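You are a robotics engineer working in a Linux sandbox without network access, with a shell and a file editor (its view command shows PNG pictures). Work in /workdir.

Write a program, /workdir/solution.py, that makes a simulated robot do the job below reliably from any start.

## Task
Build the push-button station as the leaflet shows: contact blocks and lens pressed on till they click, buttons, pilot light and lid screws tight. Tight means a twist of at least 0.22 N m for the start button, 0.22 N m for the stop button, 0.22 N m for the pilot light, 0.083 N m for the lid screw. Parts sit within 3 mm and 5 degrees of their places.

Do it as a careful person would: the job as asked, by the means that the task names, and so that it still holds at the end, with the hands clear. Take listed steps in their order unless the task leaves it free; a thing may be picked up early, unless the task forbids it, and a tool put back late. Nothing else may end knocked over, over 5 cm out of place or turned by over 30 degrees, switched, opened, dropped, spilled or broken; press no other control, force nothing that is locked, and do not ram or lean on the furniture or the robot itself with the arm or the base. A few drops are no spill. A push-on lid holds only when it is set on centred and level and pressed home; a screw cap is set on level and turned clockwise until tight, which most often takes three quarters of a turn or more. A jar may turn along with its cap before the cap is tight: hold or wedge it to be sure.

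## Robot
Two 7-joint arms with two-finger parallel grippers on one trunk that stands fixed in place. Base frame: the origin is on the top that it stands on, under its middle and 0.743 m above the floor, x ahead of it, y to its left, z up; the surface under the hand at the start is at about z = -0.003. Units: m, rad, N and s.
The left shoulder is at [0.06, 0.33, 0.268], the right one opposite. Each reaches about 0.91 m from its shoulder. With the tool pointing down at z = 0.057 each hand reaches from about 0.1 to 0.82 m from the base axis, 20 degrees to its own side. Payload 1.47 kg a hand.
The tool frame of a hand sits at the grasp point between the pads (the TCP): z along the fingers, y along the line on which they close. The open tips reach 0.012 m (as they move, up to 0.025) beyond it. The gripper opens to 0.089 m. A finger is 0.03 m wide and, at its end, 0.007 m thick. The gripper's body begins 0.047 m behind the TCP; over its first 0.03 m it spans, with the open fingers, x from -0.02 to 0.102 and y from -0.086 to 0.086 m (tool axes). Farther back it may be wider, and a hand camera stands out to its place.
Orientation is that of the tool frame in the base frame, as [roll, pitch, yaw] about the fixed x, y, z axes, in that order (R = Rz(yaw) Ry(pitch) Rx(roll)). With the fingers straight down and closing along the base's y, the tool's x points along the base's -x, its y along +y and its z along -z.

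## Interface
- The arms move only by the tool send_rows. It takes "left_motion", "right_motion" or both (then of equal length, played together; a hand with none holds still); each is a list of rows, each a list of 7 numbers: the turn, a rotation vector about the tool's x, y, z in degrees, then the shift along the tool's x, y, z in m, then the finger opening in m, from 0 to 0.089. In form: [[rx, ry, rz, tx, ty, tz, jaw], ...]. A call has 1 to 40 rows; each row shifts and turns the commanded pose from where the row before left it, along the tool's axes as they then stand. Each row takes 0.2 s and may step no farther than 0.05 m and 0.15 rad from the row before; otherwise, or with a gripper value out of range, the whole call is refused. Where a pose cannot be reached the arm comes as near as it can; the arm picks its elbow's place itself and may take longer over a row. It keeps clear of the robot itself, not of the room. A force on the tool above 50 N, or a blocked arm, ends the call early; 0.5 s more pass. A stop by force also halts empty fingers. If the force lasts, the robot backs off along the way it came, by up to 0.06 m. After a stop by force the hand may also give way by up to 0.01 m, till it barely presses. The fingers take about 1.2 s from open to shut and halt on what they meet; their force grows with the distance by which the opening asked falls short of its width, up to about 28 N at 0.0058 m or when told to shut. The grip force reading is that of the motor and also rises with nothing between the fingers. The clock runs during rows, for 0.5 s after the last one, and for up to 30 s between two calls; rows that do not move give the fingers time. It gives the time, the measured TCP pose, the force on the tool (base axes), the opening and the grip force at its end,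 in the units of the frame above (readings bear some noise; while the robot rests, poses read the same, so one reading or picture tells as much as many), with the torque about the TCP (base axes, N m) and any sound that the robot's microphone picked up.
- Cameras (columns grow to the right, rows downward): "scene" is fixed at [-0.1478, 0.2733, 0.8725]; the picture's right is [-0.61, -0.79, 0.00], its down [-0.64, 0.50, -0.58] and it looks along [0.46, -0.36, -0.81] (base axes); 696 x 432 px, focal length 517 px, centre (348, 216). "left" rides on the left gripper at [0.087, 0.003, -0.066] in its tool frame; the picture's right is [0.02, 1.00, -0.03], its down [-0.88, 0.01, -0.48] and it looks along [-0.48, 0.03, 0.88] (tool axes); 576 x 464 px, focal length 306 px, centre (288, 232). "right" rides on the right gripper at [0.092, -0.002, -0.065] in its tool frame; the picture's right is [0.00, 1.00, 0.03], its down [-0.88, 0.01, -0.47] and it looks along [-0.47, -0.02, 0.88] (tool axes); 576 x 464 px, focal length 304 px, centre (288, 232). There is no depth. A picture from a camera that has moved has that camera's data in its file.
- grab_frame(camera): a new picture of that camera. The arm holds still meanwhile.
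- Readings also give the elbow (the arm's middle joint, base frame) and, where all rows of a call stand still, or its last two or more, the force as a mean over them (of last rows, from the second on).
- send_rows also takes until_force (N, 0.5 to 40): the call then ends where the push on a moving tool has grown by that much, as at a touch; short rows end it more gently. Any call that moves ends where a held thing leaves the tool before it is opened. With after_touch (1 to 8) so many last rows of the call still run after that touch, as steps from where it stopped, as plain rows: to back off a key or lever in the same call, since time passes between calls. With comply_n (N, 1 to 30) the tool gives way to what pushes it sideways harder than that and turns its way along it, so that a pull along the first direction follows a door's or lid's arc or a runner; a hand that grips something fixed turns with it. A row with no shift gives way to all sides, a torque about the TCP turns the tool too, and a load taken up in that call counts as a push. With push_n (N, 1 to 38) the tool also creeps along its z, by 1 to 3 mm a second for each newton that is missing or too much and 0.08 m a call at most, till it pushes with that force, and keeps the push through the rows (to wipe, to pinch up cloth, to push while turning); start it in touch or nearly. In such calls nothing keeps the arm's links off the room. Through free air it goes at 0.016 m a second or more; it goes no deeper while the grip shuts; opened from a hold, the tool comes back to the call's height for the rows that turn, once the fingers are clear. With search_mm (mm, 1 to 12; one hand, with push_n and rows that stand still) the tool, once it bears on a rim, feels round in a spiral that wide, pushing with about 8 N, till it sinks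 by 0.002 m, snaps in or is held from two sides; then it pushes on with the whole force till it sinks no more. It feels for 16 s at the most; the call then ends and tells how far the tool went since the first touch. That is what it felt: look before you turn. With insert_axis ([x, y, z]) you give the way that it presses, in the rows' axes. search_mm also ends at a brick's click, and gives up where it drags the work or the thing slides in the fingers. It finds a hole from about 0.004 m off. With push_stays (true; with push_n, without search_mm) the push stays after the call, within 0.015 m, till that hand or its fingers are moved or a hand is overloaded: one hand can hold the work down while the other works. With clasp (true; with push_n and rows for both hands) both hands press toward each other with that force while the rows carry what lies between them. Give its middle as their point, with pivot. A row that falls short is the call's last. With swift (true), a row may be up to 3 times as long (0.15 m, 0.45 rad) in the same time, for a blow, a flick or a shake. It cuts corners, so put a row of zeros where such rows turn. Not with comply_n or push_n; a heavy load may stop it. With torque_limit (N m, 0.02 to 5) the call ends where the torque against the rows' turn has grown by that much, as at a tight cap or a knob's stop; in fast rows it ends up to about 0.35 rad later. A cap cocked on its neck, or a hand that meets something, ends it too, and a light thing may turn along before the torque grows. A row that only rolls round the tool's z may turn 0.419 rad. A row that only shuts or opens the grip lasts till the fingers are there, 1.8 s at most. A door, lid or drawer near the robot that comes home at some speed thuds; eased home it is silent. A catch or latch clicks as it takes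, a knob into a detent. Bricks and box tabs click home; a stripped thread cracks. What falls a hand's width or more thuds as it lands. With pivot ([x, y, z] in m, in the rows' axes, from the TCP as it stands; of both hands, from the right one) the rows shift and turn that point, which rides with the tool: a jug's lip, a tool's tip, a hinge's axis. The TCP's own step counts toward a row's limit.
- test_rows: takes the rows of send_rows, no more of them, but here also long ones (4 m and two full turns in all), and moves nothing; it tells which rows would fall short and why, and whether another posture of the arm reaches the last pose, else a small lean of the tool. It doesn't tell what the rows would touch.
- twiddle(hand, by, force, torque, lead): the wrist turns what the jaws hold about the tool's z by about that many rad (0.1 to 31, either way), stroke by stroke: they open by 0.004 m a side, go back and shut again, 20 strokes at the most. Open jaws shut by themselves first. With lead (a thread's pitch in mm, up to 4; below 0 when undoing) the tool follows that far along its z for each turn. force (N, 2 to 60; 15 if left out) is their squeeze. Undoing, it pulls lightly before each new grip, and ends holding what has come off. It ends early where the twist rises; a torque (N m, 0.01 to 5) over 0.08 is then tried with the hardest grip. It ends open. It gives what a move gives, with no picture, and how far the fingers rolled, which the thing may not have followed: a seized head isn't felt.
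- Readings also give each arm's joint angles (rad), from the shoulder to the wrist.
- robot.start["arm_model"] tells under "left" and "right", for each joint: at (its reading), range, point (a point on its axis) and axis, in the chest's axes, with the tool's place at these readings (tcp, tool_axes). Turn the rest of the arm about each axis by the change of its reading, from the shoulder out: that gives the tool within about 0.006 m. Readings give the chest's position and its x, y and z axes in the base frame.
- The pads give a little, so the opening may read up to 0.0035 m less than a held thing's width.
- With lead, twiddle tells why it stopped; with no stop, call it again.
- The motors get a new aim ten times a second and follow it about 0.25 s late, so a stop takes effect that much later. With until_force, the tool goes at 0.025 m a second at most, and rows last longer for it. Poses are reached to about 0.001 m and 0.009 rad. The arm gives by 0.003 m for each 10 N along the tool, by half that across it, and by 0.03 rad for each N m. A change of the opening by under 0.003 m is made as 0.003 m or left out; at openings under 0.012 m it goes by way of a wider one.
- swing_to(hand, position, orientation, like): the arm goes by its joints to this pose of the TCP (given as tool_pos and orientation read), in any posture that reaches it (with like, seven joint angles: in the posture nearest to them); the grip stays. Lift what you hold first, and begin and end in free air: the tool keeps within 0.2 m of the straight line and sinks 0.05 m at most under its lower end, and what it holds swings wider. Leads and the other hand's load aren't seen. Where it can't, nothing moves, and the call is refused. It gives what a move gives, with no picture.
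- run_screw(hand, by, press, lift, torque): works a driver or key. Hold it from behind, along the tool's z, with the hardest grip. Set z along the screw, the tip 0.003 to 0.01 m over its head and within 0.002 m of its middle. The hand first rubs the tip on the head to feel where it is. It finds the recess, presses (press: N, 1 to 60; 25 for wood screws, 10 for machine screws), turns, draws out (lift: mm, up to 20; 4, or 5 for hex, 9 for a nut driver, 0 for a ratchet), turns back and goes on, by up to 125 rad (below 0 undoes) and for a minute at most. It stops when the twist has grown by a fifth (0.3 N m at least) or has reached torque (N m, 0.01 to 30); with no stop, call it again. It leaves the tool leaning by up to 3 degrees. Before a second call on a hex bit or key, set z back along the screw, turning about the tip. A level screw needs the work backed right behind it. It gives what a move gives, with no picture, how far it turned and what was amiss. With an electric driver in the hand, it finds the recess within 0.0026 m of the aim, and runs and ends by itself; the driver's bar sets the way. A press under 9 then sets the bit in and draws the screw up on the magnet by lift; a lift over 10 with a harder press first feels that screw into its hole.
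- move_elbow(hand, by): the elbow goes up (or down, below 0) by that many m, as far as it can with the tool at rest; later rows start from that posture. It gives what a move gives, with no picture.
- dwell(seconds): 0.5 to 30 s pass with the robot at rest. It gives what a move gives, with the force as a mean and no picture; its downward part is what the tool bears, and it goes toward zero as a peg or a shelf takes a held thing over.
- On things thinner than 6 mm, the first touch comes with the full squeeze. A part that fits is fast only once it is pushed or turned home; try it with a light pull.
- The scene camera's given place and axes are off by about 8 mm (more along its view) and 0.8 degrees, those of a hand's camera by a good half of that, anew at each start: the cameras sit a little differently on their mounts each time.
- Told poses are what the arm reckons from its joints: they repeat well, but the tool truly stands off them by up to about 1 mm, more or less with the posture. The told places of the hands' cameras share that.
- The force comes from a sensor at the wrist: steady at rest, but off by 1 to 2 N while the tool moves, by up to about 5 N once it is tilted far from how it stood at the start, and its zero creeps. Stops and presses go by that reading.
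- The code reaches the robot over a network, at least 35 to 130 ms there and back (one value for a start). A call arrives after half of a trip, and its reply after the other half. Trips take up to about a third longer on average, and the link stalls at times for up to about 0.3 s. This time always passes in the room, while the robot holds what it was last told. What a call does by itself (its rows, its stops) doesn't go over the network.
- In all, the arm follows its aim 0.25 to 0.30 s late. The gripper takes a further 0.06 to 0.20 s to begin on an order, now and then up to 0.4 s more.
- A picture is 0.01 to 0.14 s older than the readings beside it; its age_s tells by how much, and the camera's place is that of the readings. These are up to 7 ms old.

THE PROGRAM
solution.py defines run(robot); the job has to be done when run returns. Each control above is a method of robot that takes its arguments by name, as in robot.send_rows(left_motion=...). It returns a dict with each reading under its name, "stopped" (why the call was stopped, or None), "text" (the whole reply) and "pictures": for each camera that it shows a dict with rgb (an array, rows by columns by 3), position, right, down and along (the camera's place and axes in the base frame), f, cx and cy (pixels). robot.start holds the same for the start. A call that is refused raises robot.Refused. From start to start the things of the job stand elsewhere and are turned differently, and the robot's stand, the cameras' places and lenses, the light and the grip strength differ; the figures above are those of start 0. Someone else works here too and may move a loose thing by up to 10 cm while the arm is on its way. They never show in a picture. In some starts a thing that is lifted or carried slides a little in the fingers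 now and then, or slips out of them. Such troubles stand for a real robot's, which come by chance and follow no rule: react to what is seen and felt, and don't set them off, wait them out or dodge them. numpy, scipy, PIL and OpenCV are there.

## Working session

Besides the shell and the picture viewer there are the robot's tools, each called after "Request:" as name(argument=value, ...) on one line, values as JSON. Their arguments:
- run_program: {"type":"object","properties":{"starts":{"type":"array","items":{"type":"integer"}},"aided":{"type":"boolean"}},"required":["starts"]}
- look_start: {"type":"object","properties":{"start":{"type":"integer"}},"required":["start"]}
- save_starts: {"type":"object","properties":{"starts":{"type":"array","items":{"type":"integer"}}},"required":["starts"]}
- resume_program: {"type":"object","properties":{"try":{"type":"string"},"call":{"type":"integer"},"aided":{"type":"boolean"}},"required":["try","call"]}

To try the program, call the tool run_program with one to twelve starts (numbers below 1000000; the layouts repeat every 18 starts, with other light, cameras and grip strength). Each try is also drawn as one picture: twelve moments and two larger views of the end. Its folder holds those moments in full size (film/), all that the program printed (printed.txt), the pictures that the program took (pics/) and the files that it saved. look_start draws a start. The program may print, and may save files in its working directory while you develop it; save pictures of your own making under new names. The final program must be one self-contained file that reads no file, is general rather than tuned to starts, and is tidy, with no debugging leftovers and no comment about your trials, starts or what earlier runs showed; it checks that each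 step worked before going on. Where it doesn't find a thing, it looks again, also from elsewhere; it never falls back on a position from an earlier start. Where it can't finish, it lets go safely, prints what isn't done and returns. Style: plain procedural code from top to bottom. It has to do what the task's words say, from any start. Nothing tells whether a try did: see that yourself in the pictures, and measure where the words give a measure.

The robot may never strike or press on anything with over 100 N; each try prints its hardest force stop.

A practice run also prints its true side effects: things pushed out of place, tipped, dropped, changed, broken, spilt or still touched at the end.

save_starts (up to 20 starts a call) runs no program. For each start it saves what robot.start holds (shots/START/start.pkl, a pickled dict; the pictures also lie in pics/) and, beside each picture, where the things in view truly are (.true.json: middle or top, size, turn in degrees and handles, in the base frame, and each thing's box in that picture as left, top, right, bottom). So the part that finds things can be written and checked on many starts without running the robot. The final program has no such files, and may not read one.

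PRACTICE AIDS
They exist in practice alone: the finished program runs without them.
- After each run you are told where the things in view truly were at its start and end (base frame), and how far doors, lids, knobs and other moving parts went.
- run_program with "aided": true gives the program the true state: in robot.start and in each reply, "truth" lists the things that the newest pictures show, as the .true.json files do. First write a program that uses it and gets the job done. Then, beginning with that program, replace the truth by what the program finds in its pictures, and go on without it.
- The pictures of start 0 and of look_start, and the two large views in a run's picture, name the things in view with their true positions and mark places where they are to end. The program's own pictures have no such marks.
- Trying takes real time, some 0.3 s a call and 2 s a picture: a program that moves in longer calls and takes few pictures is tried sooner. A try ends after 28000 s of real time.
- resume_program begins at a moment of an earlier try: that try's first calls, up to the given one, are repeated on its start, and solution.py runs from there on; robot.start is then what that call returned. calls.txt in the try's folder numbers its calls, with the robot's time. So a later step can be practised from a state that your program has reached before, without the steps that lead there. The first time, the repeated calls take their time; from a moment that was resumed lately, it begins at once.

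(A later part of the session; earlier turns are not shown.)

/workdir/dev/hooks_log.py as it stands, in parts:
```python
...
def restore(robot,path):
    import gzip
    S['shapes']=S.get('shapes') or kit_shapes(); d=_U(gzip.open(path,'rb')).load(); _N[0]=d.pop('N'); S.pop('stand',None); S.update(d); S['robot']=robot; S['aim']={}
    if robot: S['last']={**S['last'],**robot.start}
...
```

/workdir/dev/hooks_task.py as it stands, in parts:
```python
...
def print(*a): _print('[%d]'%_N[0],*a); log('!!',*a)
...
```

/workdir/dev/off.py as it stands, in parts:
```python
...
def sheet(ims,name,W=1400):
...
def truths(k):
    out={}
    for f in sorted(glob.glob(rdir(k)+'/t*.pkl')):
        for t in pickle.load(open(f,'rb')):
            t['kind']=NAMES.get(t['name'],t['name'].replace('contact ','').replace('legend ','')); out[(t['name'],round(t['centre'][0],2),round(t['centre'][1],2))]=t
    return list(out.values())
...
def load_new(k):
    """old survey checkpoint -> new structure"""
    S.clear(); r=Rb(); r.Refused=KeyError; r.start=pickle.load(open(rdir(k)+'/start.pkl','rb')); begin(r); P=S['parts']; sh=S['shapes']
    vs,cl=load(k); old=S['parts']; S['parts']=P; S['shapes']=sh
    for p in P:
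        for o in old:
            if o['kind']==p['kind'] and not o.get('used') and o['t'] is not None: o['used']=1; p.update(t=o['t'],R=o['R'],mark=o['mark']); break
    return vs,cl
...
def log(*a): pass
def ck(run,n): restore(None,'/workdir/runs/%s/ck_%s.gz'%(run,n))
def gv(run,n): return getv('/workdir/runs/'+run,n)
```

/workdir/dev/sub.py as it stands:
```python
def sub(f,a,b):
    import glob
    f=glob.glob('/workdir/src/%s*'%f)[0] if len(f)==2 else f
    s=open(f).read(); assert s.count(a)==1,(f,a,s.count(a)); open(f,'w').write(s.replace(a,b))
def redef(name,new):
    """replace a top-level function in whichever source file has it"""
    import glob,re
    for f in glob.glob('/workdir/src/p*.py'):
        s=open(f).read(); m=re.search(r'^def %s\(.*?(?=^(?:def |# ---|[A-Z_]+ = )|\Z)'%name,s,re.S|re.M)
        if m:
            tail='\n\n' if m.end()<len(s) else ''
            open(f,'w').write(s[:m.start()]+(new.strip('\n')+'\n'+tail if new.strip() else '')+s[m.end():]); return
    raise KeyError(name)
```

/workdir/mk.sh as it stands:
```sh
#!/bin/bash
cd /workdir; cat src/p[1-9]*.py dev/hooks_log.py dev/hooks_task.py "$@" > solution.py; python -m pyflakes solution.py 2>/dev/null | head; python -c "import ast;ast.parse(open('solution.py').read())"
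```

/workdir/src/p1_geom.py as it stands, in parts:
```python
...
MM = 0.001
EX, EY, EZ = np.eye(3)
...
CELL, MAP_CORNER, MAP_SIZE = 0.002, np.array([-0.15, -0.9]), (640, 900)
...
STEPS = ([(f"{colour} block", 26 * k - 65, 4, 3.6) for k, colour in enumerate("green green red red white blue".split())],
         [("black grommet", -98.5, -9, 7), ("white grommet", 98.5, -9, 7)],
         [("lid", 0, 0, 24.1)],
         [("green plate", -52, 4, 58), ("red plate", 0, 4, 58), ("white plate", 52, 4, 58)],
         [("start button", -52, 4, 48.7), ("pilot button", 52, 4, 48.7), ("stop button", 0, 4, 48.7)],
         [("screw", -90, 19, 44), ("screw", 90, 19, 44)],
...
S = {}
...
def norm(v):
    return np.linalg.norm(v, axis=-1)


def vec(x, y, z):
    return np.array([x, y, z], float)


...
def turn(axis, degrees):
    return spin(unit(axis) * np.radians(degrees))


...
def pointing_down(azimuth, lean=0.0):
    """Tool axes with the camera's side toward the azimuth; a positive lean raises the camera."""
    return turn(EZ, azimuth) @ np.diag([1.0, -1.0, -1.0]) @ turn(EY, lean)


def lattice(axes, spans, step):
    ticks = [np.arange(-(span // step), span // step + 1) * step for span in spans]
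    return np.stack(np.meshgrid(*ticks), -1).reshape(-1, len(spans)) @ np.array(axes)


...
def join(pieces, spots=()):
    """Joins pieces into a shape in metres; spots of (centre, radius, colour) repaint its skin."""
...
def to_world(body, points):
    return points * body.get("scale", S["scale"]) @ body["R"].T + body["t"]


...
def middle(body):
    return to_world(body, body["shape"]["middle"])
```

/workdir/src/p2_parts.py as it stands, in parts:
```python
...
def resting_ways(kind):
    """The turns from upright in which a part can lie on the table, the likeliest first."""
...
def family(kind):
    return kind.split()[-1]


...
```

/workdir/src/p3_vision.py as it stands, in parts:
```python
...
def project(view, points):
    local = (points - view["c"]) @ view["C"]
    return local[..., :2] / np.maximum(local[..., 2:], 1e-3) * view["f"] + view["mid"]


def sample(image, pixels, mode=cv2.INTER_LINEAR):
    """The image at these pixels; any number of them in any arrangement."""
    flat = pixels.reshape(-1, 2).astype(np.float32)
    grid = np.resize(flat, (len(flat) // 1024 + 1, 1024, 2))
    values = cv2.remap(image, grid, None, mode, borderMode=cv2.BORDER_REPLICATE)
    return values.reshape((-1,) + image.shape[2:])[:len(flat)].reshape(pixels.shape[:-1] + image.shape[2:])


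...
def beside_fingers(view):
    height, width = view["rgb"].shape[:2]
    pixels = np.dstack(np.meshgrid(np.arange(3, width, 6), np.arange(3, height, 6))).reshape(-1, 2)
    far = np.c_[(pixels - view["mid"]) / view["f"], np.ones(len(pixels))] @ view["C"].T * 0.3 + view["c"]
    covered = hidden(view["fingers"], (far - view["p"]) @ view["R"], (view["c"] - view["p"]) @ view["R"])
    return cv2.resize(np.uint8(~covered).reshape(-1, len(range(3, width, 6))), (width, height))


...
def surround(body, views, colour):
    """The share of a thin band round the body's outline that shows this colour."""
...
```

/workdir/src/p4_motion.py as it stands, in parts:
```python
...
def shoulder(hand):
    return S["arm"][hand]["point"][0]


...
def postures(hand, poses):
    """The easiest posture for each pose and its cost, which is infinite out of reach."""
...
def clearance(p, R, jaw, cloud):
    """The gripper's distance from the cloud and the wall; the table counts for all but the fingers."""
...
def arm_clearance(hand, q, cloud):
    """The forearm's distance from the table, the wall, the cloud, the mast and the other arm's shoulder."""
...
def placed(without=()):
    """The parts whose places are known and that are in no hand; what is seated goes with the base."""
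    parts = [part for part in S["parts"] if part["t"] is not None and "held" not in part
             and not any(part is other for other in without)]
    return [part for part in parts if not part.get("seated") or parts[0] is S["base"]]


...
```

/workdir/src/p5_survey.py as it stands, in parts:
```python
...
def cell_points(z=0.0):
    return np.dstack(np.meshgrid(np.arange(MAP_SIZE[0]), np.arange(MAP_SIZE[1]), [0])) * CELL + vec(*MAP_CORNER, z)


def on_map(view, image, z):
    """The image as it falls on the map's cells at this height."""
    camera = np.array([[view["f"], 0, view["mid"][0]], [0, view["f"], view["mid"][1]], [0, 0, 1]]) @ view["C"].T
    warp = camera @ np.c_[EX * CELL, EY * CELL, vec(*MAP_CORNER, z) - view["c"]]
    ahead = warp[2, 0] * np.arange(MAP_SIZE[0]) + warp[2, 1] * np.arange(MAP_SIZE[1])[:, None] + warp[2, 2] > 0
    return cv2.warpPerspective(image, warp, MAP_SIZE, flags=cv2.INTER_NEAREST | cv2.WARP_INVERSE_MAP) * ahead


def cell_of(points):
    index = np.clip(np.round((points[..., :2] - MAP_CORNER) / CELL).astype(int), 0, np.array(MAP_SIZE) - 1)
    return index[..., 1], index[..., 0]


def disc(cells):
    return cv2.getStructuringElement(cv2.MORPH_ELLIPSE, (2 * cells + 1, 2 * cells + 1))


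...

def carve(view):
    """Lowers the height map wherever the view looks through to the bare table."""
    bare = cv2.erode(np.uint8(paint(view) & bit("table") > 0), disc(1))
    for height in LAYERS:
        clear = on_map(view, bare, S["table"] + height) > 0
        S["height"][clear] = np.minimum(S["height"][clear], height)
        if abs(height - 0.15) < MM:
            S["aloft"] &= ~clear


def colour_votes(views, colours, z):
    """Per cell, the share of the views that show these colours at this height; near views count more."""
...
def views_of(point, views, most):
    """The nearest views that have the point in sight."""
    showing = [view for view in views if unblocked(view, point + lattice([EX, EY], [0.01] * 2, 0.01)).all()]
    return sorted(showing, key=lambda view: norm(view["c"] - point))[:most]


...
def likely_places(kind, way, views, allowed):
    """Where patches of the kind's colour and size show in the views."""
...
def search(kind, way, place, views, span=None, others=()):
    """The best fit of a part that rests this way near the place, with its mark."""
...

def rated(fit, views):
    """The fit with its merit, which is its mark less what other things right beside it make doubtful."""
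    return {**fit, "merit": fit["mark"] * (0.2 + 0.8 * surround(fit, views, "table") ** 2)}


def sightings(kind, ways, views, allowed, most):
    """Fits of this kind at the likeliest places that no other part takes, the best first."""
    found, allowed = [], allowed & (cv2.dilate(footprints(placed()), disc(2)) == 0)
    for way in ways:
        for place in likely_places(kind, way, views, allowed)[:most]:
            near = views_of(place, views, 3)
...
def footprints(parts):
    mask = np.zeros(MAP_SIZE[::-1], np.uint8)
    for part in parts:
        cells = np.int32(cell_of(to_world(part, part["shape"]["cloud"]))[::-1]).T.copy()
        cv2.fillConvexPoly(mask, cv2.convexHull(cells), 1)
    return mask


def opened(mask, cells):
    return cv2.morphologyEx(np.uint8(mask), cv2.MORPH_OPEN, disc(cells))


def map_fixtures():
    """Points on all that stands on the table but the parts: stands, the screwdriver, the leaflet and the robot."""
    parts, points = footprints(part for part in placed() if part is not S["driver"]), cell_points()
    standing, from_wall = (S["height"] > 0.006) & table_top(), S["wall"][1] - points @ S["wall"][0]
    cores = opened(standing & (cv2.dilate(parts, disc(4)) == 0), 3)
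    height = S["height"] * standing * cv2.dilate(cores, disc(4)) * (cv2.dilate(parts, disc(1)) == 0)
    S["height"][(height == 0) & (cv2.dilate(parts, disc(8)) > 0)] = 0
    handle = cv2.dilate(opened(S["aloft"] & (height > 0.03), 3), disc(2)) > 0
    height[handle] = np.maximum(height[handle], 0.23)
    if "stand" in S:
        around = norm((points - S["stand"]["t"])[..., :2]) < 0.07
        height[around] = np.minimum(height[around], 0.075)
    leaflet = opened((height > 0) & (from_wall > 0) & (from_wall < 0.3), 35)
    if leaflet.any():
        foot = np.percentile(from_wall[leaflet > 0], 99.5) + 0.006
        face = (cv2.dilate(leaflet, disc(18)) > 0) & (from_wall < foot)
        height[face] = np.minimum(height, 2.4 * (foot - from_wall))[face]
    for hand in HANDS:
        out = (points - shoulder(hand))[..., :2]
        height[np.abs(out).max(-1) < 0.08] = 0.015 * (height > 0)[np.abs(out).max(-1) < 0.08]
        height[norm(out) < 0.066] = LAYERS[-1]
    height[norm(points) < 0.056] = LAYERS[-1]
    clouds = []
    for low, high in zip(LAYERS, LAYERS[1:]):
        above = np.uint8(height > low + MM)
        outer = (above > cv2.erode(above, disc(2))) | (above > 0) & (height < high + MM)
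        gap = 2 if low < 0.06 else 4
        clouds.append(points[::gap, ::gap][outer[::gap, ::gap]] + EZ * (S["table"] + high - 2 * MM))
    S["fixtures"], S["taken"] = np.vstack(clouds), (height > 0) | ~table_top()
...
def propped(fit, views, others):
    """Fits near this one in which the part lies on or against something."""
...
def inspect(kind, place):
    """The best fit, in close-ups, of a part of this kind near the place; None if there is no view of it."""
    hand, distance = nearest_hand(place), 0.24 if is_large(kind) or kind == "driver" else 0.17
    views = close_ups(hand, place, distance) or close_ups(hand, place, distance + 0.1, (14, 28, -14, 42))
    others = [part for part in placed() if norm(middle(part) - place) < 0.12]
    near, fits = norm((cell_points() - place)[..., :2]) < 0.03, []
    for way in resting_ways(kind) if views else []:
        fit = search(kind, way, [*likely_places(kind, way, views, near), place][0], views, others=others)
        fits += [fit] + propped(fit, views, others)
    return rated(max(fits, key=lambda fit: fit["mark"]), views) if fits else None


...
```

```bash
tail -n 18 /tmp/bash_jobs.1000/772060e631bc/stdout; cd /workdir
cat > /tmp/a.py <<'E'
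exec(open('/workdir/dev/off.py').read())
R=[]
for k in range(18):
    vs,cl=load_new(k); restore(None,'/workdir/dev/st/ck_%d.gz'%k)
    for p in S['steps'][3]:
        V=views_of(middle(p),vs+cl,2); z=4*(p['R'][2,2]>0)
        f=lambda pts:max(np.log(sample(v['soft'],project(v,to_world(p,pts*MM))).mean(-1)+6).std() for v in V)
        R.append((f(lattice([EX,EY],[11,2.5],.7)+vec(0,-24,z)),f(lattice([EX,EY],[14,0.7],.7)+vec(0,-16,z))))
R=np.array(R).reshape(18,3,2); print(np.sort(R[:,:,0],0)[[0,1,9]].round(3),np.sort(R[:,:,1],0)[[9,-2,-1]].round(3))
E
python /tmp/a.py
```

```text
0 48s 27 (338,-104,-98) base:0.7l ->(270,-10,-90) green block:6.9r green block:9.9l red block:8.2l red block:6.1l white block:9.5l blue block:7.2l green plate:6.0r pilot button:7.4l screw:3.2r screw:3.6r
1 67s 30 (314,86,-81) green block:7.4l green block:12.1l red block:7.5l red block:10.1l blue block:8.2l black grommet:6.5r white grommet:13.1l white grommet:6.1l stop button:7.4r screw:6.7r screw:4.2l screw:4.3l
2 79s 30 (236,-36,175) base:1.1l ->(250,-10,100) green block:inf- !there is no grip for the green block red block:10.0l red block:6.7r red block:18.9l red block:6.6r white block:8.7l blue block:12.6r blue block:8.7l white grommet:9.2l red plate:inf- !there is no grip for the red plate white plate:9.8r screw:inf- !there is no grip for the screw screw:2.7r
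3 81s 29 (371,-86,35) base:1.1l ->(260,-10,-100) green block:10.1r green block:7.5l green block:inf- !there is no grip for the green block red block:9.3l red block:6.4r red block:6.4r white block:9.6l white block:6.4r blue block:inf- !there is no grip for the blue block white plate:8.3l screw:5.1l screw:6.1r screw:2.8r
4 76s 29 (285,-188,9) base:3.7l ->(210,-100,-80) green block:9.3l green block:9.0l green block:6.9r red block:9.1r red block:6.6r red block:9.8l white block:9.0l blue block:9.4r base:1.2l ->(230,-10,-90) white plate:6.8r screw:3.2r screw:inf- !there is no grip for the screw
5 87s 32 (289,-167,-102) base:1.2l ->(300,-50,-100) green block:6.9l green block:7.6l red block:7.5l red block:10.4r red block:6.1r white block:9.5r white block:7.6r blue block:12.7l blue block:9.2r green plate:10.8r red plate:inf- !there is no grip for the red plate white plate:7.6r screw:3.1r screw:7.5r screw:3.7l
6 60s 26 (406,-63,141) base:0.6l ->(330,0,90) green block:8.1l green block:9.9l red block:7.5r red block:8.1l white block:6.2l blue block:8.4l white grommet:6.3l red plate:inf- !there is no grip for the red plate white plate:inf- !there is no grip for the white plate stop button:inf- !there is no grip for the stop button screw:8.0l screw:4.5r screw:inf- !there is no grip for the screw
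7 59s 28 (274,199,168) base:2.3r ->(240,70,-100) green block:8.6r green block:9.7l green block:6.8l red block:6.8r white block:6.3r blue block:6.3r black grommet:inf- !there is no grip for the black grommet white grommet:inf- !there is no grip for the white grommet green plate:6.9l stop button:inf- !there is no grip for the stop button screw:3.6r screw:3.4r
8 82s 31 (313,-190,-76) base:4.4l ->(250,130,-100) green block:9.4l green block:12.0l green block:6.4l red block:6.7l red block:6.7l white block:8.5l blue block:6.8r base:0.6r ->(300,0,-90) black grommet:9.3r screw:4.8r screw:3.9r
9 41s 27 (157,-123,-86) base:2.0l ->(200,-50,-90) green block:7.5r green block:6.9r red block:7.5r red block:7.4l white block:8.2l blue block:8.2l white plate:inf- !there is no grip for the white plate screw:4.7l screw:2.2l screw:inf- !there is no grip for the screw
10 68s 30 (390,-99,-58) base:0.8l ->(340,-30,-90) green block:7.4l green block:10.0l green block:6.6r red block:8.4l red block:7.7l white block:10.9r white block:8.4l blue block:8.5l white grommet:8.7r lid:7.0r green plate:inf- !there is no grip for the green plate screw:3.7l screw:4.6r
11 74s 31 (443,-396,122) base:9.1r ->(180,-100,-100) green block:inf- !there is no grip for the green block red block:7.0r red block:9.2l white block:8.7l blue block:8.8r base:0.7l ->(280,-30,-90) black grommet:inf- !there is no grip for the black grommet white grommet:inf- !there is no grip for the white grommet white plate:7.9r screw:6.1r screw:6.9r screw:2.1r
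12 82s 30 (375,-304,150) base:1.0l ->(280,30,90) green block:6.7r green block:7.8l red block:11.5l red block:7.7l red block:6.8l white block:8.2l blue block:10.8l blue block:9.2l green plate:inf- !there is no grip for the green plate red plate:inf- !there is no grip for the red plate start button:6.7r screw:inf- !there is no grip for the screw screw:6.8r screw:3.4r
13 108s 33 (185,-55,-114) base:1.4l ->(270,40,-100) green block:8.9r green block:6.5l green block:8.2l red block:9.8r red block:7.5l red block:6.4l white block:10.2r white block:7.5l blue block:12.3l blue block:6.7l screw:4.4r screw:2.0r screw:4.8l screw:2.5r
14 86s 34 (282,-101,-81) base:3.1l ->(250,-50,-120) green block:6.5l green block:14.7l green block:8.8l red block:10.0l red block:6.1l red block:8.4l white block:7.7r blue block:12.7r base:1.0r ->(280,-20,-90) white plate:8.1l start button:6.5r screw:4.1l screw:6.7l screw:4.2r
15 67s 30 (173,149,87) base:3.2r ->(240,100,90) green block:9.4l green block:8.7l red block:7.4l red block:6.7l white block:8.0l blue block:13.0l blue block:13.1l white grommet:6.8r red plate:inf- !there is no grip for the red plate white plate:inf- !there is no grip for the white plate !start buttonthe station cannot be held screw:3.7r screw:5.2l screw:2.8r
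16 53s 31 (334,38,-85) base:2.8l ->(310,70,-60) green block:10.6l green block:8.1l red block:10.9l red block:6.1l red block:7.0l white block:6.7l blue block:8.1l green plate:7.1l white plate:7.1l stop button:inf- !there is no grip for the stop button screw:6.8r screw:4.3l screw:5.9l screw:3.2l
17 59s 27 (410,94,-23) base:5.7l ->(330,60,-20) green block:8.0r green block:14.2l green block:9.5r red block:6.4r red block:6.7r white block:6.6r blue block:7.8l black grommet:inf- !there is no grip for the black grommet white grommet:inf- !there is no grip for the white grommet green plate:inf- !there is no grip for the green plate red plate:inf- !there is no grip for the red plate stop button:inf- !there is no grip for the stop button screw:4.9l screw:inf- !there is no grip for the screw
[[0.107 0.094 0.075]
 [0.11  0.095 0.086]
 [0.204 0.154 0.142]] [[0.035 0.025 0.023]
 [0.118 0.052 0.223]
 [0.178 0.065 0.508]]
```

```bash
cd /workdir && export OMP_NUM_THREADS=1 OPENBLAS_NUM_THREADS=1 && cat >> dev/off.py <<'E'
def plan_pic(vs=None,z=1):
    """top view: orthophoto, fixture heights, parts"""
    im=np.zeros(MAP_SIZE[::-1]+(3,),np.float32); w=np.full(MAP_SIZE[::-1],1e-9)
    for v in vs or []:
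        k=(on_map(v,beside_fingers(v),S['table'])>0)*(norm((cell_points()-v['c'])[...,:2])+0.03)**-8
        im+=np.dstack([on_map(v,v['rgb'][...,c],S['table']) for c in range(3)])*k[...,None]; w+=k
    im=np.uint8(255*(im/w[...,None]/255)**.7); F=S['fixtures']; F=F[np.argsort(F[:,2])]
    im[cell_of(F)]=cv2.applyColorMap(np.uint8(np.clip((F[:,2]-S['table'])/0.1,0,1)*255)[:,None],cv2.COLORMAP_JET)[:,0,::-1]
    f=footprints(placed()); im[f>cv2.erode(f,disc(1))]=255
    return cv2.resize(np.ascontiguousarray(im[110:690,60:440].transpose(1,0,2)[::-1,::-1]),None,fx=z,fy=z)
E
cat > /tmp/a.py <<'E'
exec(open('/workdir/dev/off.py').read())
ims=[]
for k in (2,6,7,12,17,3):
    vs,cl=load_new(k); restore(None,'/workdir/dev/st/ck_%d.gz'%k); ims.append(plan_pic(vs,0.9))
sheet(ims,'a',1570)
E
python /tmp/a.py
```

```text
(no output)
```

View /workdir/v/a.png

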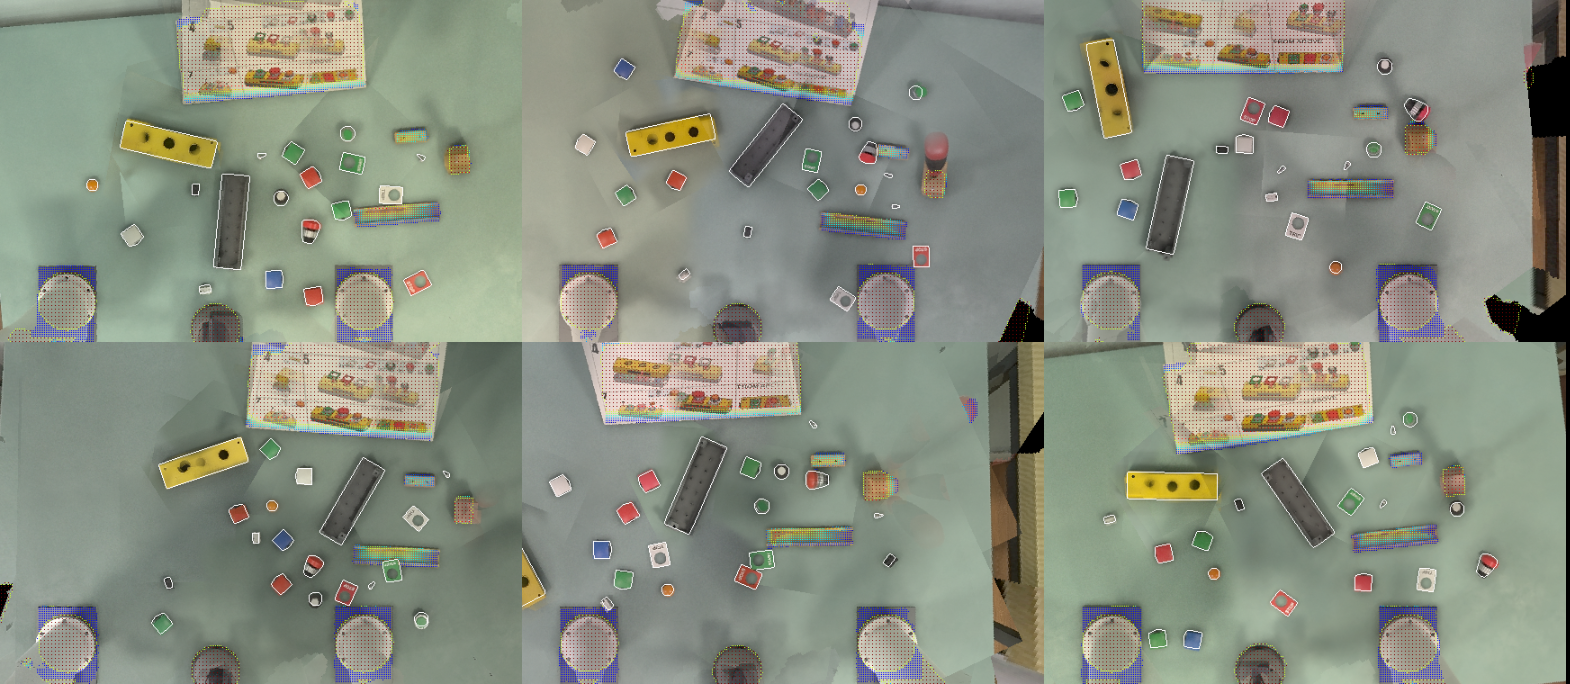

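```bash
cd /workdir && export OMP_NUM_THREADS=1 OPENBLAS_NUM_THREADS=1 && cat > /tmp/a.py <<'E'
exec(open('/workdir/dev/off.py').read())
print({(t['name'],tuple(t['size'])) for k in (0,3,12,11) for t in truths(k) if t['kind'] not in [x[0] for s in STEPS for x in s]+['base']})
restore(None,'/workdir/dev/st/ck_2.gz'); h='right'; cloud=S['fixtures']; cloud=cloud[norm((cloud-shoulder(h))[:,:2])<0.12]
for name,f in (('camera out',lambda l:pointing_down(0,-l)),('camera in',lambda l:pointing_down(180,l)),('side',lambda l:turn(EY,l)@pointing_down(90))):
  print(name)
  for l in (0,12,24,40):
    o=[]
    for r in (0.09,0.105,0.12,0.14,0.16,0.2):
        p=vec(0.06+r,-0.33,S['table']+0.025); R=f(l); q,c=postures(h,[(p,R)])
        o.append('%4.1f/%2.0f/%3.0f q4 %.2f'%(c[0],clearance(p,R,0.04,cloud)*1000,arm_clearance(h,q[0],cloud)*1000,q[0][3]))
    print(l,' | '.join(o))
E
python /tmp/a.py
```

```text
set()
camera out
0  inf/-4/  1 q4 3.06 |  inf/-4/  1 q4 3.06 |  inf/ 8/  3 q4 3.06 |  inf/28/  7 q4 3.06 |  inf/36/  5 q4 3.06 |  inf/36/  3 q4 3.06
12  inf/ 0/ 10 q4 3.06 |  inf/11/ 10 q4 3.06 |  inf/26/-10 q4 3.06 |  inf/36/  9 q4 3.06 |  3.1/36/  7 q4 3.06 |  1.1/36/ 18 q4 3.01
24  5.3/ 0/ 13 q4 3.06 |  3.4/ 7/ 10 q4 3.06 |  2.8/22/  3 q4 3.06 |  1.2/26/ 12 q4 3.03 |  0.8/26/ 31 q4 2.96 |  0.2/26/ 59 q4 2.83
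40  0.8/-5/ 31 q4 2.97 |  0.5/-5/ 41 q4 2.92 |  0.3/-5/ 51 q4 2.87 |  0.1/-5/ 65 q4 2.80 |  0.0/-5/ 80 q4 2.73 |  0.0/-5/109 q4 2.59
camera in
0  inf/-4/ 17 q4 3.06 |  inf/-4/ 17 q4 3.06 |  inf/-4/ 17 q4 3.06 |  inf/-4/ 17 q4 3.06 |  inf/-4/ 16 q4 3.06 |  inf/32/ 17 q4 3.06
12  inf/-4/ 17 q4 3.06 |  inf/-4/ 17 q4 3.06 |  inf/-4/ 17 q4 3.06 |  inf/-4/ 16 q4 3.06 |  3.3/ 5/  7 q4 3.06 |  3.6/36/ 18 q4 3.01
24  5.4/-4/ 13 q4 3.06 |  3.5/-4/ 10 q4 3.06 |  inf/-4/  5 q4 3.06 |  3.8/ 3/ 12 q4 3.03 |  3.4/21/ 32 q4 2.96 |  3.3/31/ 58 q4 2.83
40  3.8/-4/ 30 q4 2.96 |  3.7/-4/ 40 q4 2.91 |  3.7/ 8/ 50 q4 2.86 |  3.7/25/ 64 q4 2.80 |  2.1/25/ 90 q4 2.69 |  2.9/25/107 q4 2.59
side
0  inf/-4/  1 q4 3.06 |  inf/-4/  2 q4 3.06 |  inf/-4/  3 q4 3.06 |  inf/12/ -4 q4 3.06 |  inf/32/  4 q4 3.06 |  inf/36/  3 q4 3.06
12  inf/-4/ 10 q4 3.06 |  inf/-4/ 10 q4 3.06 |  inf/ 4/  6 q4 3.06 |  inf/23/  9 q4 3.06 |  3.2/30/  9 q4 3.06 |  1.2/30/ 18 q4 3.01
24  5.3/-4/ 16 q4 3.06 |  3.4/ 2/ 13 q4 3.06 |  2.8/13/  5 q4 3.06 |  1.4/19/ 12 q4 3.03 |  0.9/19/ 31 q4 2.96 |  0.3/19/ 59 q4 2.83
40  0.9/ 0/ 31 q4 2.97 |  0.6/ 6/ 41 q4 2.92 |  0.4/ 6/ 51 q4 2.87 |  0.2/ 6/ 65 q4 2.80 |  0.1/ 6/ 80 q4 2.73 |  0.1/ 6/109 q4 2.59
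```

```bash
cd /workdir && python - <<'E'
exec(open('dev/sub.py').read())
sub('p5','''    for way in resting_ways(kind) if views else []:
        fit = search(kind, way, [*likely_places(kind, way, views, near), place][0], views, others=others)
        fits += [fit] + propped(fit, views, others)
    return rated(max(fits, key=lambda fit: fit["mark"]), views) if fits else None
''','''    for k, way in enumerate(resting_ways(kind)[:1 if family(kind) == "plate" else 3] if views else []):
        fit = search(kind, way, [*likely_places(kind, way, views, near), place][0], views, others=others)
        fits += [{**fit, "mark": fit["mark"] - 0.02 * k} for fit in [fit] + propped(fit, views, others)]
    return rated(max(fits, key=lambda fit: fit["mark"]), views) if fits else None
''')
redef('rated','''
def rated(fit, views):
    """The fit with its merit, which is its mark less what other things right beside it make doubtful.
    A plate that shows no lettering lies on its face."""
    if family(fit["kind"]) == "plate" and fit["R"][2, 2] > 0:
        strip = to_world(fit, (lattice([EX, EY], [11, 2.5], 0.7) + vec(0, -24, 4)) * MM)
        if np.mean([np.log(sample(view["soft"], project(view, strip)).mean(1) + 6).std() for view in views]) < 0.045:
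            fit = {**fit, "t": to_world(fit, 4 * MM * EZ), "R": fit["R"] @ turn(EY, 180)}
    return {**fit, "merit": fit["mark"] * (0.2 + 0.8 * surround(fit, views, "table") ** 2)}
''')
sub('p5','''        height[np.abs(out).max(-1) < 0.08] = 0.015 * (height > 0)[np.abs(out).max(-1) < 0.08]
''','''        height[np.abs(out).max(-1) < 0.08] = 0.003 * (height > 0)[np.abs(out).max(-1) < 0.08]
''')
sub('p5','''    height[handle] = np.maximum(height[handle], 0.23)
''','''    low = (cv2.dilate(np.uint8(handle), disc(22)) == 0) & S["wooden"]
    height[low] = np.minimum(height[low], 0.025)
    height[handle] = np.maximum(height[handle], 0.23)
''')
sub('p5','''            carve(view)
        if attempt''','''            carve(view)
        S["wooden"] = cv2.dilate(opened(colour_votes(views, ["wood"], S["table"] + 0.01) > 0.6, 3), disc(10)) > 0
        if attempt''')
sub('p5','''        height[face] = np.minimum(height, 2.4 * (foot - from_wall))[face]''','''        height[face] = np.minimum(S["height"] * (height > 0), 2.4 * (foot - from_wall))[face]''')
E
./mk.sh
```

```text
(no output)
```

Request:
run_program(starts=[0,8,13,14], aided=true)

```text
start 0: the program crashed; ended at 1 s after 1 calls; force stops 0; side effects: none; picture: runs/037_start0/film.png
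truly, at the start (base frame, m): button box base middle [0.339, -0.104, 0.024], turned -98.0 degrees; cable grommet middle [0.334, 0.081, 0.006], turned -97.0 degrees; blanking grommet middle [0.457, -0.252, 0.006], turned -76.0 degrees; button box lid middle [0.373, 0.236, 0.015], turned -158.0 degrees; green legend plate middle [0.515, -0.371, -0.001], turned 177.0 degrees; red legend plate middle [0.384, -0.471, -0.001], turned -113.0 degrees; white legend plate middle [0.262, -0.249, -0.001], turned -119.0 degrees; green contact block middle [0.375, -0.3, 0.003], turned 163.0 degrees; green contact block middle [0.223, 0.121, 0.003], turned 79.0 degrees; red contact block middle [0.477, 0.1, 0.003], turned 89.0 degrees; red contact block middle [0.445, -0.141, 0.003], turned 160.0 degrees; white contact block middle [0.186, 0.012, 0.003], turned 127.0 degrees; blue contact block middle [0.429, -0.046, 0.003], turned -178.0 degrees; start button middle [0.209, -0.556, 0.013], turned -30.0 degrees; stop button middle [0.431, -0.365, 0.014], turned -80.0 degrees; pilot light middle [0.159, -0.406, 0.013], turned 155.0 degrees
truly, at the end (base frame, m): button box base middle [0.339, -0.104, 0.024], turned -98.0 degrees; cable grommet middle [0.334, 0.081, 0.006], turned -97.0 degrees; blanking grommet middle [0.457, -0.252, 0.006], turned -76.0 degrees; button box lid middle [0.373, 0.236, 0.015], turned -158.0 degrees; green legend plate middle [0.515, -0.371, -0.001], turned 177.0 degrees; red legend plate middle [0.384, -0.471, -0.001], turned -113.0 degrees; white legend plate middle [0.262, -0.249, -0.001], turned -119.0 degrees; green contact block middle [0.375, -0.3, 0.003], turned 163.0 degrees; green contact block middle [0.223, 0.121, 0.003], turned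 79.0 degrees; red contact block middle [0.477, 0.1, 0.003], turned 89.0 degrees; red contact block middle [0.445, -0.141, 0.003], turned 160.0 degrees; white contact block middle [0.186, 0.012, 0.003], turned 127.0 degrees; blue contact block middle [0.429, -0.046, 0.003], turned -178.0 degrees; start button middle [0.209, -0.556, 0.013], turned -30.0 degrees; stop button middle [0.431, -0.365, 0.014], turned -80.0 degrees; pilot light middle [0.159, -0.406, 0.013], turned 155.0 degrees
Traceback (most recent call last):
  File "solution.py", line 2073, in run
    build()
    ~~~~~^^
  File "solution.py", line 2057, in build
    survey()
    ~~~~~~^^
  File "solution.py", line 2136, in g
    r=f(*a,**k)
  File "solution.py", line 1334, in survey
    views = look_around("left") + look_around("right")
            ~~~~~~~~~~~^^^^^^^^
  File "solution.py", line 1194, in look_around
    move(hand, vec(*p[:2], max(p[2], 0.36)))
    ~~~~^^^^^^^^^^^^^^^^^^^^^^^^^^^^^^^^^^^^
  File "solution.py", line 792, in move
    return send(hand, rows, **options)
  File "solution.py", line 766, in send
    reply = command("send_rows", **{f"{hand}_motion": motion}, **options)
  File "solution.py", line 2095, in command
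    log(_N[0],'%.1f/%.0f'%(r['clock'],time.time()-_T0),control,h[0],len(kw.get(h+'_motion',[])),opt,np.round(np.array(r[h+'_tool_pos'])*1000,1).tolist(),'F',r[h+'_force'],'T',r[h+'_wrist_torque'],'w',r[h+'_width'],'g',r[h+'_grasp_force'],'q',np.round(r[h+'_joint angles'],1).tolist(),*extra)
    ~~~^^^^^^^^^^^^^^^^^^^^^^^^^^^^^^^^^^^^^^^^^^^^^^^^^^^^^^^^^^^^^^^^^^^^^^^^^^^^^^^^^^^^^^^^^^^^^^^^^^^^^^^^^^^^^^^^^^^^^^^^^^^^^^^^^^^^^^^^^^^^^^^^^^^^^^^^^^^^^^^^^^^^^^^^^^^^^^^^^^^^^^^^^^^^^^^^^^^^^^^^^^^^^^^^^^^^^^^^^^^^^^^^^^^^^^^^^^^^^^^^^^^^^^^^^^^^^^^^^^^^^^^^^^^^^^^^^^^^^^^^^^^^
  File "solution.py", line 2082, in log
    def log(*a): print(*a,file=_LOG,flush=True)
                 ~~~~~^^^^^^^^^^^^^^^^^^^^^^^^^
TypeError: print() got an unexpected keyword argument 'file'

start 8: the program crashed; ended at 1 s after 1 calls; force stops 0; side effects: none; picture: runs/037_start8/film.png
truly, at the start (base frame, m): button box base middle [0.314, -0.189, 0.026], turned -76.0 degrees; cable grommet middle [0.402, 0.221, 0.006], turned 126.0 degrees; blanking grommet middle [0.47, -0.052, 0.006], turned 109.0 degrees; button box lid middle [0.41, 0.079, 0.016], turned -84.0 degrees; green legend plate middle [0.477, -0.295, -0.001], turned 107.0 degrees; red legend plate middle [0.407, -0.244, -0.001], turned -69.0 degrees; white legend plate middle [0.373, -0.409, -0.001], turned 128.0 degrees; red contact block middle [0.075, -0.165, 0.003], turned 149.0 degrees; red contact block middle [0.469, -0.131, 0.003], turned 23.0 degrees; white contact block middle [0.101, 0.077, 0.003], turned -47.0 degrees; blue contact block middle [0.396, -0.182, 0.003], turned -103.0 degrees; start button middle [0.366, -0.485, 0.014], turned 20.0 degrees; stop button middle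 [0.539, -0.455, 0.015], turned -44.0 degrees; pilot light middle [0.217, -0.341, 0.014], turned 176.0 degrees; amber lens middle [0.167, -0.247, 0.004], turned 51.0 degrees; lid screw middle [0.143, -0.577, 0.0], turned -82.0 degrees
truly, at the end (base frame, m): button box base middle [0.314, -0.189, 0.026], turned -76.0 degrees; cable grommet middle [0.402, 0.221, 0.006], turned 126.0 degrees; blanking grommet middle [0.47, -0.052, 0.006], turned 109.0 degrees; button box lid middle [0.41, 0.079, 0.016], turned -84.0 degrees; green legend plate middle [0.477, -0.295, -0.001], turned 107.0 degrees; red legend plate middle [0.407, -0.244, -0.001], turned -69.0 degrees; white legend plate middle [0.373, -0.409, -0.001], turned 128.0 degrees; red contact block middle [0.075, -0.165, 0.003], turned 149.0 degrees; red contact block middle [0.469, -0.131, 0.003], turned 23.0 degrees; white contact block middle [0.101, 0.077, 0.003], turned -47.0 degrees; blue contact block middle [0.396, -0.182, 0.003], turned -103.0 degrees; start button middle [0.366, -0.485, 0.014], turned 20.0 degrees; stop button middle [0.539, -0.455, 0.015], turned -44.0 degrees; pilot light middle [0.217, -0.341, 0.014], turned 176.0 degrees; amber lens middle [0.167, -0.247, 0.004], turned 51.0 degrees; lid screw middle [0.143, -0.577, 0.0], turned -82.0 degrees
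Traceback (most recent call last):
  File "solution.py", line 2073, in run
    build()
    ~~~~~^^
  File "solution.py", line 2057, in build
    survey()
    ~~~~~~^^
  File "solution.py", line 2136, in g
    r=f(*a,**k)
  File "solution.py", line 1334, in survey
    views = look_around("left") + look_around("right")
            ~~~~~~~~~~~^^^^^^^^
  File "solution.py", line 1194, in look_around
    move(hand, vec(*p[:2], max(p[2], 0.36)))
    ~~~~^^^^^^^^^^^^^^^^^^^^^^^^^^^^^^^^^^^^
  File "solution.py", line 792, in move
    return send(hand, rows, **options)
  File "solution.py", line 766, in send
    reply = command("send_rows", **{f"{hand}_motion": motion}, **options)
  File "solution.py", line 2095, in command
    log(_N[0],'%.1f/%.0f'%(r['clock'],time.time()-_T0),control,h[0],len(kw.get(h+'_motion',[])),opt,np.round(np.array(r[h+'_tool_pos'])*1000,1).tolist(),'F',r[h+'_force'],'T',r[h+'_wrist_torque'],'w',r[h+'_width'],'g',r[h+'_grasp_force'],'q',np.round(r[h+'_joint angles'],1).tolist(),*extra)
    ~~~^^^^^^^^^^^^^^^^^^^^^^^^^^^^^^^^^^^^^^^^^^^^^^^^^^^^^^^^^^^^^^^^^^^^^^^^^^^^^^^^^^^^^^^^^^^^^^^^^^^^^^^^^^^^^^^^^^^^^^^^^^^^^^^^^^^^^^^^^^^^^^^^^^^^^^^^^^^^^^^^^^^^^^^^^^^^^^^^^^^^^^^^^^^^^^^^^^^^^^^^^^^^^^^^^^^^^^^^^^^^^^^^^^^^^^^^^^^^^^^^^^^^^^^^^^^^^^^^^^^^^^^^^^^^^^^^^^^^^^^^^^^^
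  File "solution.py", line 2082, in log
    def log(*a): print(*a,file=_LOG,flush=True)
                 ~~~~~^^^^^^^^^^^^^^^^^^^^^^^^^
TypeError: print() got an unexpected keyword argument 'file'

start 13: the program crashed; ended at 1 s after 1 calls; force stops 0; side effects: none; picture: runs/037_start13/film.png
truly, at the start (base frame, m): button box base middle [0.184, -0.054, 0.02], turned -114.0 degrees; cable grommet middle [0.234, 0.208, 0.001], turned -115.0 degrees; blanking grommet middle [0.477, 0.338, 0.001], turned 114.0 degrees; button box lid middle [0.411, 0.308, 0.011], turned -96.0 degrees; green legend plate middle [0.357, -0.039, -0.006], turned 134.0 degrees; red legend plate middle [0.413, -0.25, -0.006], turned -72.0 degrees; white legend plate middle [0.463, -0.042, -0.006], turned -180.0 degrees; green contact block middle [0.33, 0.351, -0.002], turned -89.0 degrees; green contact block middle [0.367, 0.04, -0.002], turned 174.0 degrees; red contact block middle [0.287, 0.415, -0.002], turned 18.0 degrees; red contact block middle [0.293, 0.197, -0.002], turned -83.0 degrees; white contact block middle [0.245, 0.347, -0.002], turned 169.0 degrees; blue contact block middle [0.354, 0.115, -0.002], turned -110.0 degrees; stop button middle [0.39, -0.179, 0.009], turned 177.0 degrees; pilot light middle [0.561, -0.26, 0.009], turned 51.0 degrees; amber lens middle [0.351, -0.043, -0.001], turned -63.0 degrees
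truly, at the end (base frame, m): button box base middle [0.184, -0.054, 0.02], turned -114.0 degrees; cable grommet middle [0.234, 0.208, 0.001], turned -115.0 degrees; blanking grommet middle [0.477, 0.338, 0.001], turned 114.0 degrees; button box lid middle [0.411, 0.308, 0.011], turned -96.0 degrees; green legend plate middle [0.357, -0.039, -0.006], turned 134.0 degrees; red legend plate middle [0.413, -0.25, -0.006], turned -72.0 degrees; white legend plate middle [0.463, -0.042, -0.006], turned -180.0 degrees; green contact block middle [0.33, 0.351, -0.002], turned -89.0 degrees; green contact block middle [0.367, 0.04, -0.002], turned 174.0 degrees; red contact block middle [0.287, 0.415, -0.002], turned 18.0 degrees; red contact block middle [0.293, 0.197, -0.002], turned -83.0 degrees; white contact block middle [0.245, 0.347, -0.002], turned 169.0 degrees; blue contact block middle [0.354, 0.115, -0.002], turned -110.0 degrees; stop button middle [0.39, -0.179, 0.009], turned 177.0 degrees; pilot light middle [0.561, -0.26, 0.009], turned 51.0 degrees; amber lens middle [0.351, -0.043, -0.001], turned -63.0 degrees
Traceback (most recent call last):
  File "solution.py", line 2073, in run
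    build()
    ~~~~~^^
  File "solution.py", line 2057, in build
    survey()
    ~~~~~~^^
  File "solution.py", line 2136, in g
    r=f(*a,**k)
  File "solution.py", line 1334, in survey
    views = look_around("left") + look_around("right")
            ~~~~~~~~~~~^^^^^^^^
  File "solution.py", line 1194, in look_around
    move(hand, vec(*p[:2], max(p[2], 0.36)))
    ~~~~^^^^^^^^^^^^^^^^^^^^^^^^^^^^^^^^^^^^
  File "solution.py", line 792, in move
    return send(hand, rows, **options)
  File "solution.py", line 766, in send
    reply = command("send_rows", **{f"{hand}_motion": motion}, **options)
  File "solution.py", line 2095, in command
    log(_N[0],'%.1f/%.0f'%(r['clock'],time.time()-_T0),control,h[0],len(kw.get(h+'_motion',[])),opt,np.round(np.array(r[h+'_tool_pos'])*1000,1).tolist(),'F',r[h+'_force'],'T',r[h+'_wrist_torque'],'w',r[h+'_width'],'g',r[h+'_grasp_force'],'q',np.round(r[h+'_joint angles'],1).tolist(),*extra)
    ~~~^^^^^^^^^^^^^^^^^^^^^^^^^^^^^^^^^^^^^^^^^^^^^^^^^^^^^^^^^^^^^^^^^^^^^^^^^^^^^^^^^^^^^^^^^^^^^^^^^^^^^^^^^^^^^^^^^^^^^^^^^^^^^^^^^^^^^^^^^^^^^^^^^^^^^^^^^^^^^^^^^^^^^^^^^^^^^^^^^^^^^^^^^^^^^^^^^^^^^^^^^^^^^^^^^^^^^^^^^^^^^^^^^^^^^^^^^^^^^^^^^^^^^^^^^^^^^^^^^^^^^^^^^^^^^^^^^^^^^^^^^^^^
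  File "solution.py", line 2082, in log
    def log(*a): print(*a,file=_LOG,flush=True)
                 ~~~~~^^^^^^^^^^^^^^^^^^^^^^^^^
TypeError: print() got an unexpected keyword argument 'file'

start 14: the program crashed; ended at 2 s after 1 calls; force stops 0; side effects: none; picture: runs/037_start14/film.png
truly, at the start (base frame, m): button box base middle [0.281, -0.101, 0.022], turned -81.0 degrees; cable grommet middle [0.14, -0.084, 0.004], turned -35.0 degrees; blanking grommet middle [0.206, 0.114, 0.004], turned 154.0 degrees; button box lid middle [0.364, 0.156, 0.013], turned 89.0 degrees; green legend plate middle [0.497, -0.408, -0.004], turned 85.0 degrees; red legend plate middle [0.36, -0.103, -0.004], turned -14.0 degrees; white legend plate middle [0.085, -0.152, -0.004], turned -94.0 degrees; green contact block middle [0.346, -0.03, 0.0], turned -112.0 degrees; red contact block middle [0.439, -0.004, 0.0], turned -140.0 degrees; red contact block middle [0.03, 0.227, 0.0], turned 49.0 degrees; white contact block middle [0.292, 0.115, 0.0], turned -61.0 degrees; blue contact block middle [0.455, -0.292, 0.0], turned -30.0 degrees; start button middle [0.18, -0.401, 0.01], turned -85.0 degrees; stop button middle [0.415, -0.239, 0.012], turned -106.0 degrees; pilot light middle [0.365, -0.412, 0.011], turned 146.0 degrees; amber lens middle [0.213, 0.02, 0.002], turned 125.0 degrees
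truly, at the end (base frame, m): button box base middle [0.281, -0.101, 0.022], turned -81.0 degrees; cable grommet middle [0.14, -0.084, 0.004], turned -35.0 degrees; blanking grommet middle [0.206, 0.114, 0.004], turned 154.0 degrees; button box lid middle [0.364, 0.156, 0.013], turned 89.0 degrees; green legend plate middle [0.497, -0.408, -0.004], turned 85.0 degrees; red legend plate middle [0.36, -0.103, -0.004], turned -14.0 degrees; white legend plate middle [0.085, -0.152, -0.004], turned -94.0 degrees; green contact block middle [0.346, -0.03, 0.0], turned -112.0 degrees; red contact block middle [0.439, -0.004, 0.0], turned -140.0 degrees; red contact block middle [0.03, 0.227, 0.0], turned 49.0 degrees; white contact block middle [0.292, 0.115, 0.0], turned -61.0 degrees; blue contact block middle [0.455, -0.292, 0.0], turned -30.0 degrees; start button middle [0.18, -0.401, 0.01], turned -85.0 degrees; stop button middle [0.415, -0.239, 0.012], turned -106.0 degrees; pilot light middle [0.365, -0.412, 0.011], turned 146.0 degrees; amber lens middle [0.213, 0.02, 0.002], turned 125.0 degrees
Traceback (most recent call last):
  File "solution.py", line 2073, in run
    build()
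    ~~~~~^^
  File "solution.py", line 2057, in build
    survey()
    ~~~~~~^^
  File "solution.py", line 2136, in g
    r=f(*a,**k)
  File "solution.py", line 1334, in survey
    views = look_around("left") + look_around("right")
            ~~~~~~~~~~~^^^^^^^^
  File "solution.py", line 1194, in look_around
    move(hand, vec(*p[:2], max(p[2], 0.36)))
    ~~~~^^^^^^^^^^^^^^^^^^^^^^^^^^^^^^^^^^^^
  File "solution.py", line 792, in move
    return send(hand, rows, **options)
  File "solution.py", line 766, in send
    reply = command("send_rows", **{f"{hand}_motion": motion}, **options)
  File "solution.py", line 2095, in command
    log(_N[0],'%.1f/%.0f'%(r['clock'],time.time()-_T0),control,h[0],len(kw.get(h+'_motion',[])),opt,np.round(np.array(r[h+'_tool_pos'])*1000,1).tolist(),'F',r[h+'_force'],'T',r[h+'_wrist_torque'],'w',r[h+'_width'],'g',r[h+'_grasp_force'],'q',np.round(r[h+'_joint angles'],1).tolist(),*extra)
    ~~~^^^^^^^^^^^^^^^^^^^^^^^^^^^^^^^^^^^^^^^^^^^^^^^^^^^^^^^^^^^^^^^^^^^^^^^^^^^^^^^^^^^^^^^^^^^^^^^^^^^^^^^^^^^^^^^^^^^^^^^^^^^^^^^^^^^^^^^^^^^^^^^^^^^^^^^^^^^^^^^^^^^^^^^^^^^^^^^^^^^^^^^^^^^^^^^^^^^^^^^^^^^^^^^^^^^^^^^^^^^^^^^^^^^^^^^^^^^^^^^^^^^^^^^^^^^^^^^^^^^^^^^^^^^^^^^^^^^^^^^^^^^^
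  File "solution.py", line 2082, in log
    def log(*a): print(*a,file=_LOG,flush=True)
                 ~~~~~^^^^^^^^^^^^^^^^^^^^^^^^^
TypeError: print() got an unexpected keyword argument 'file'
```

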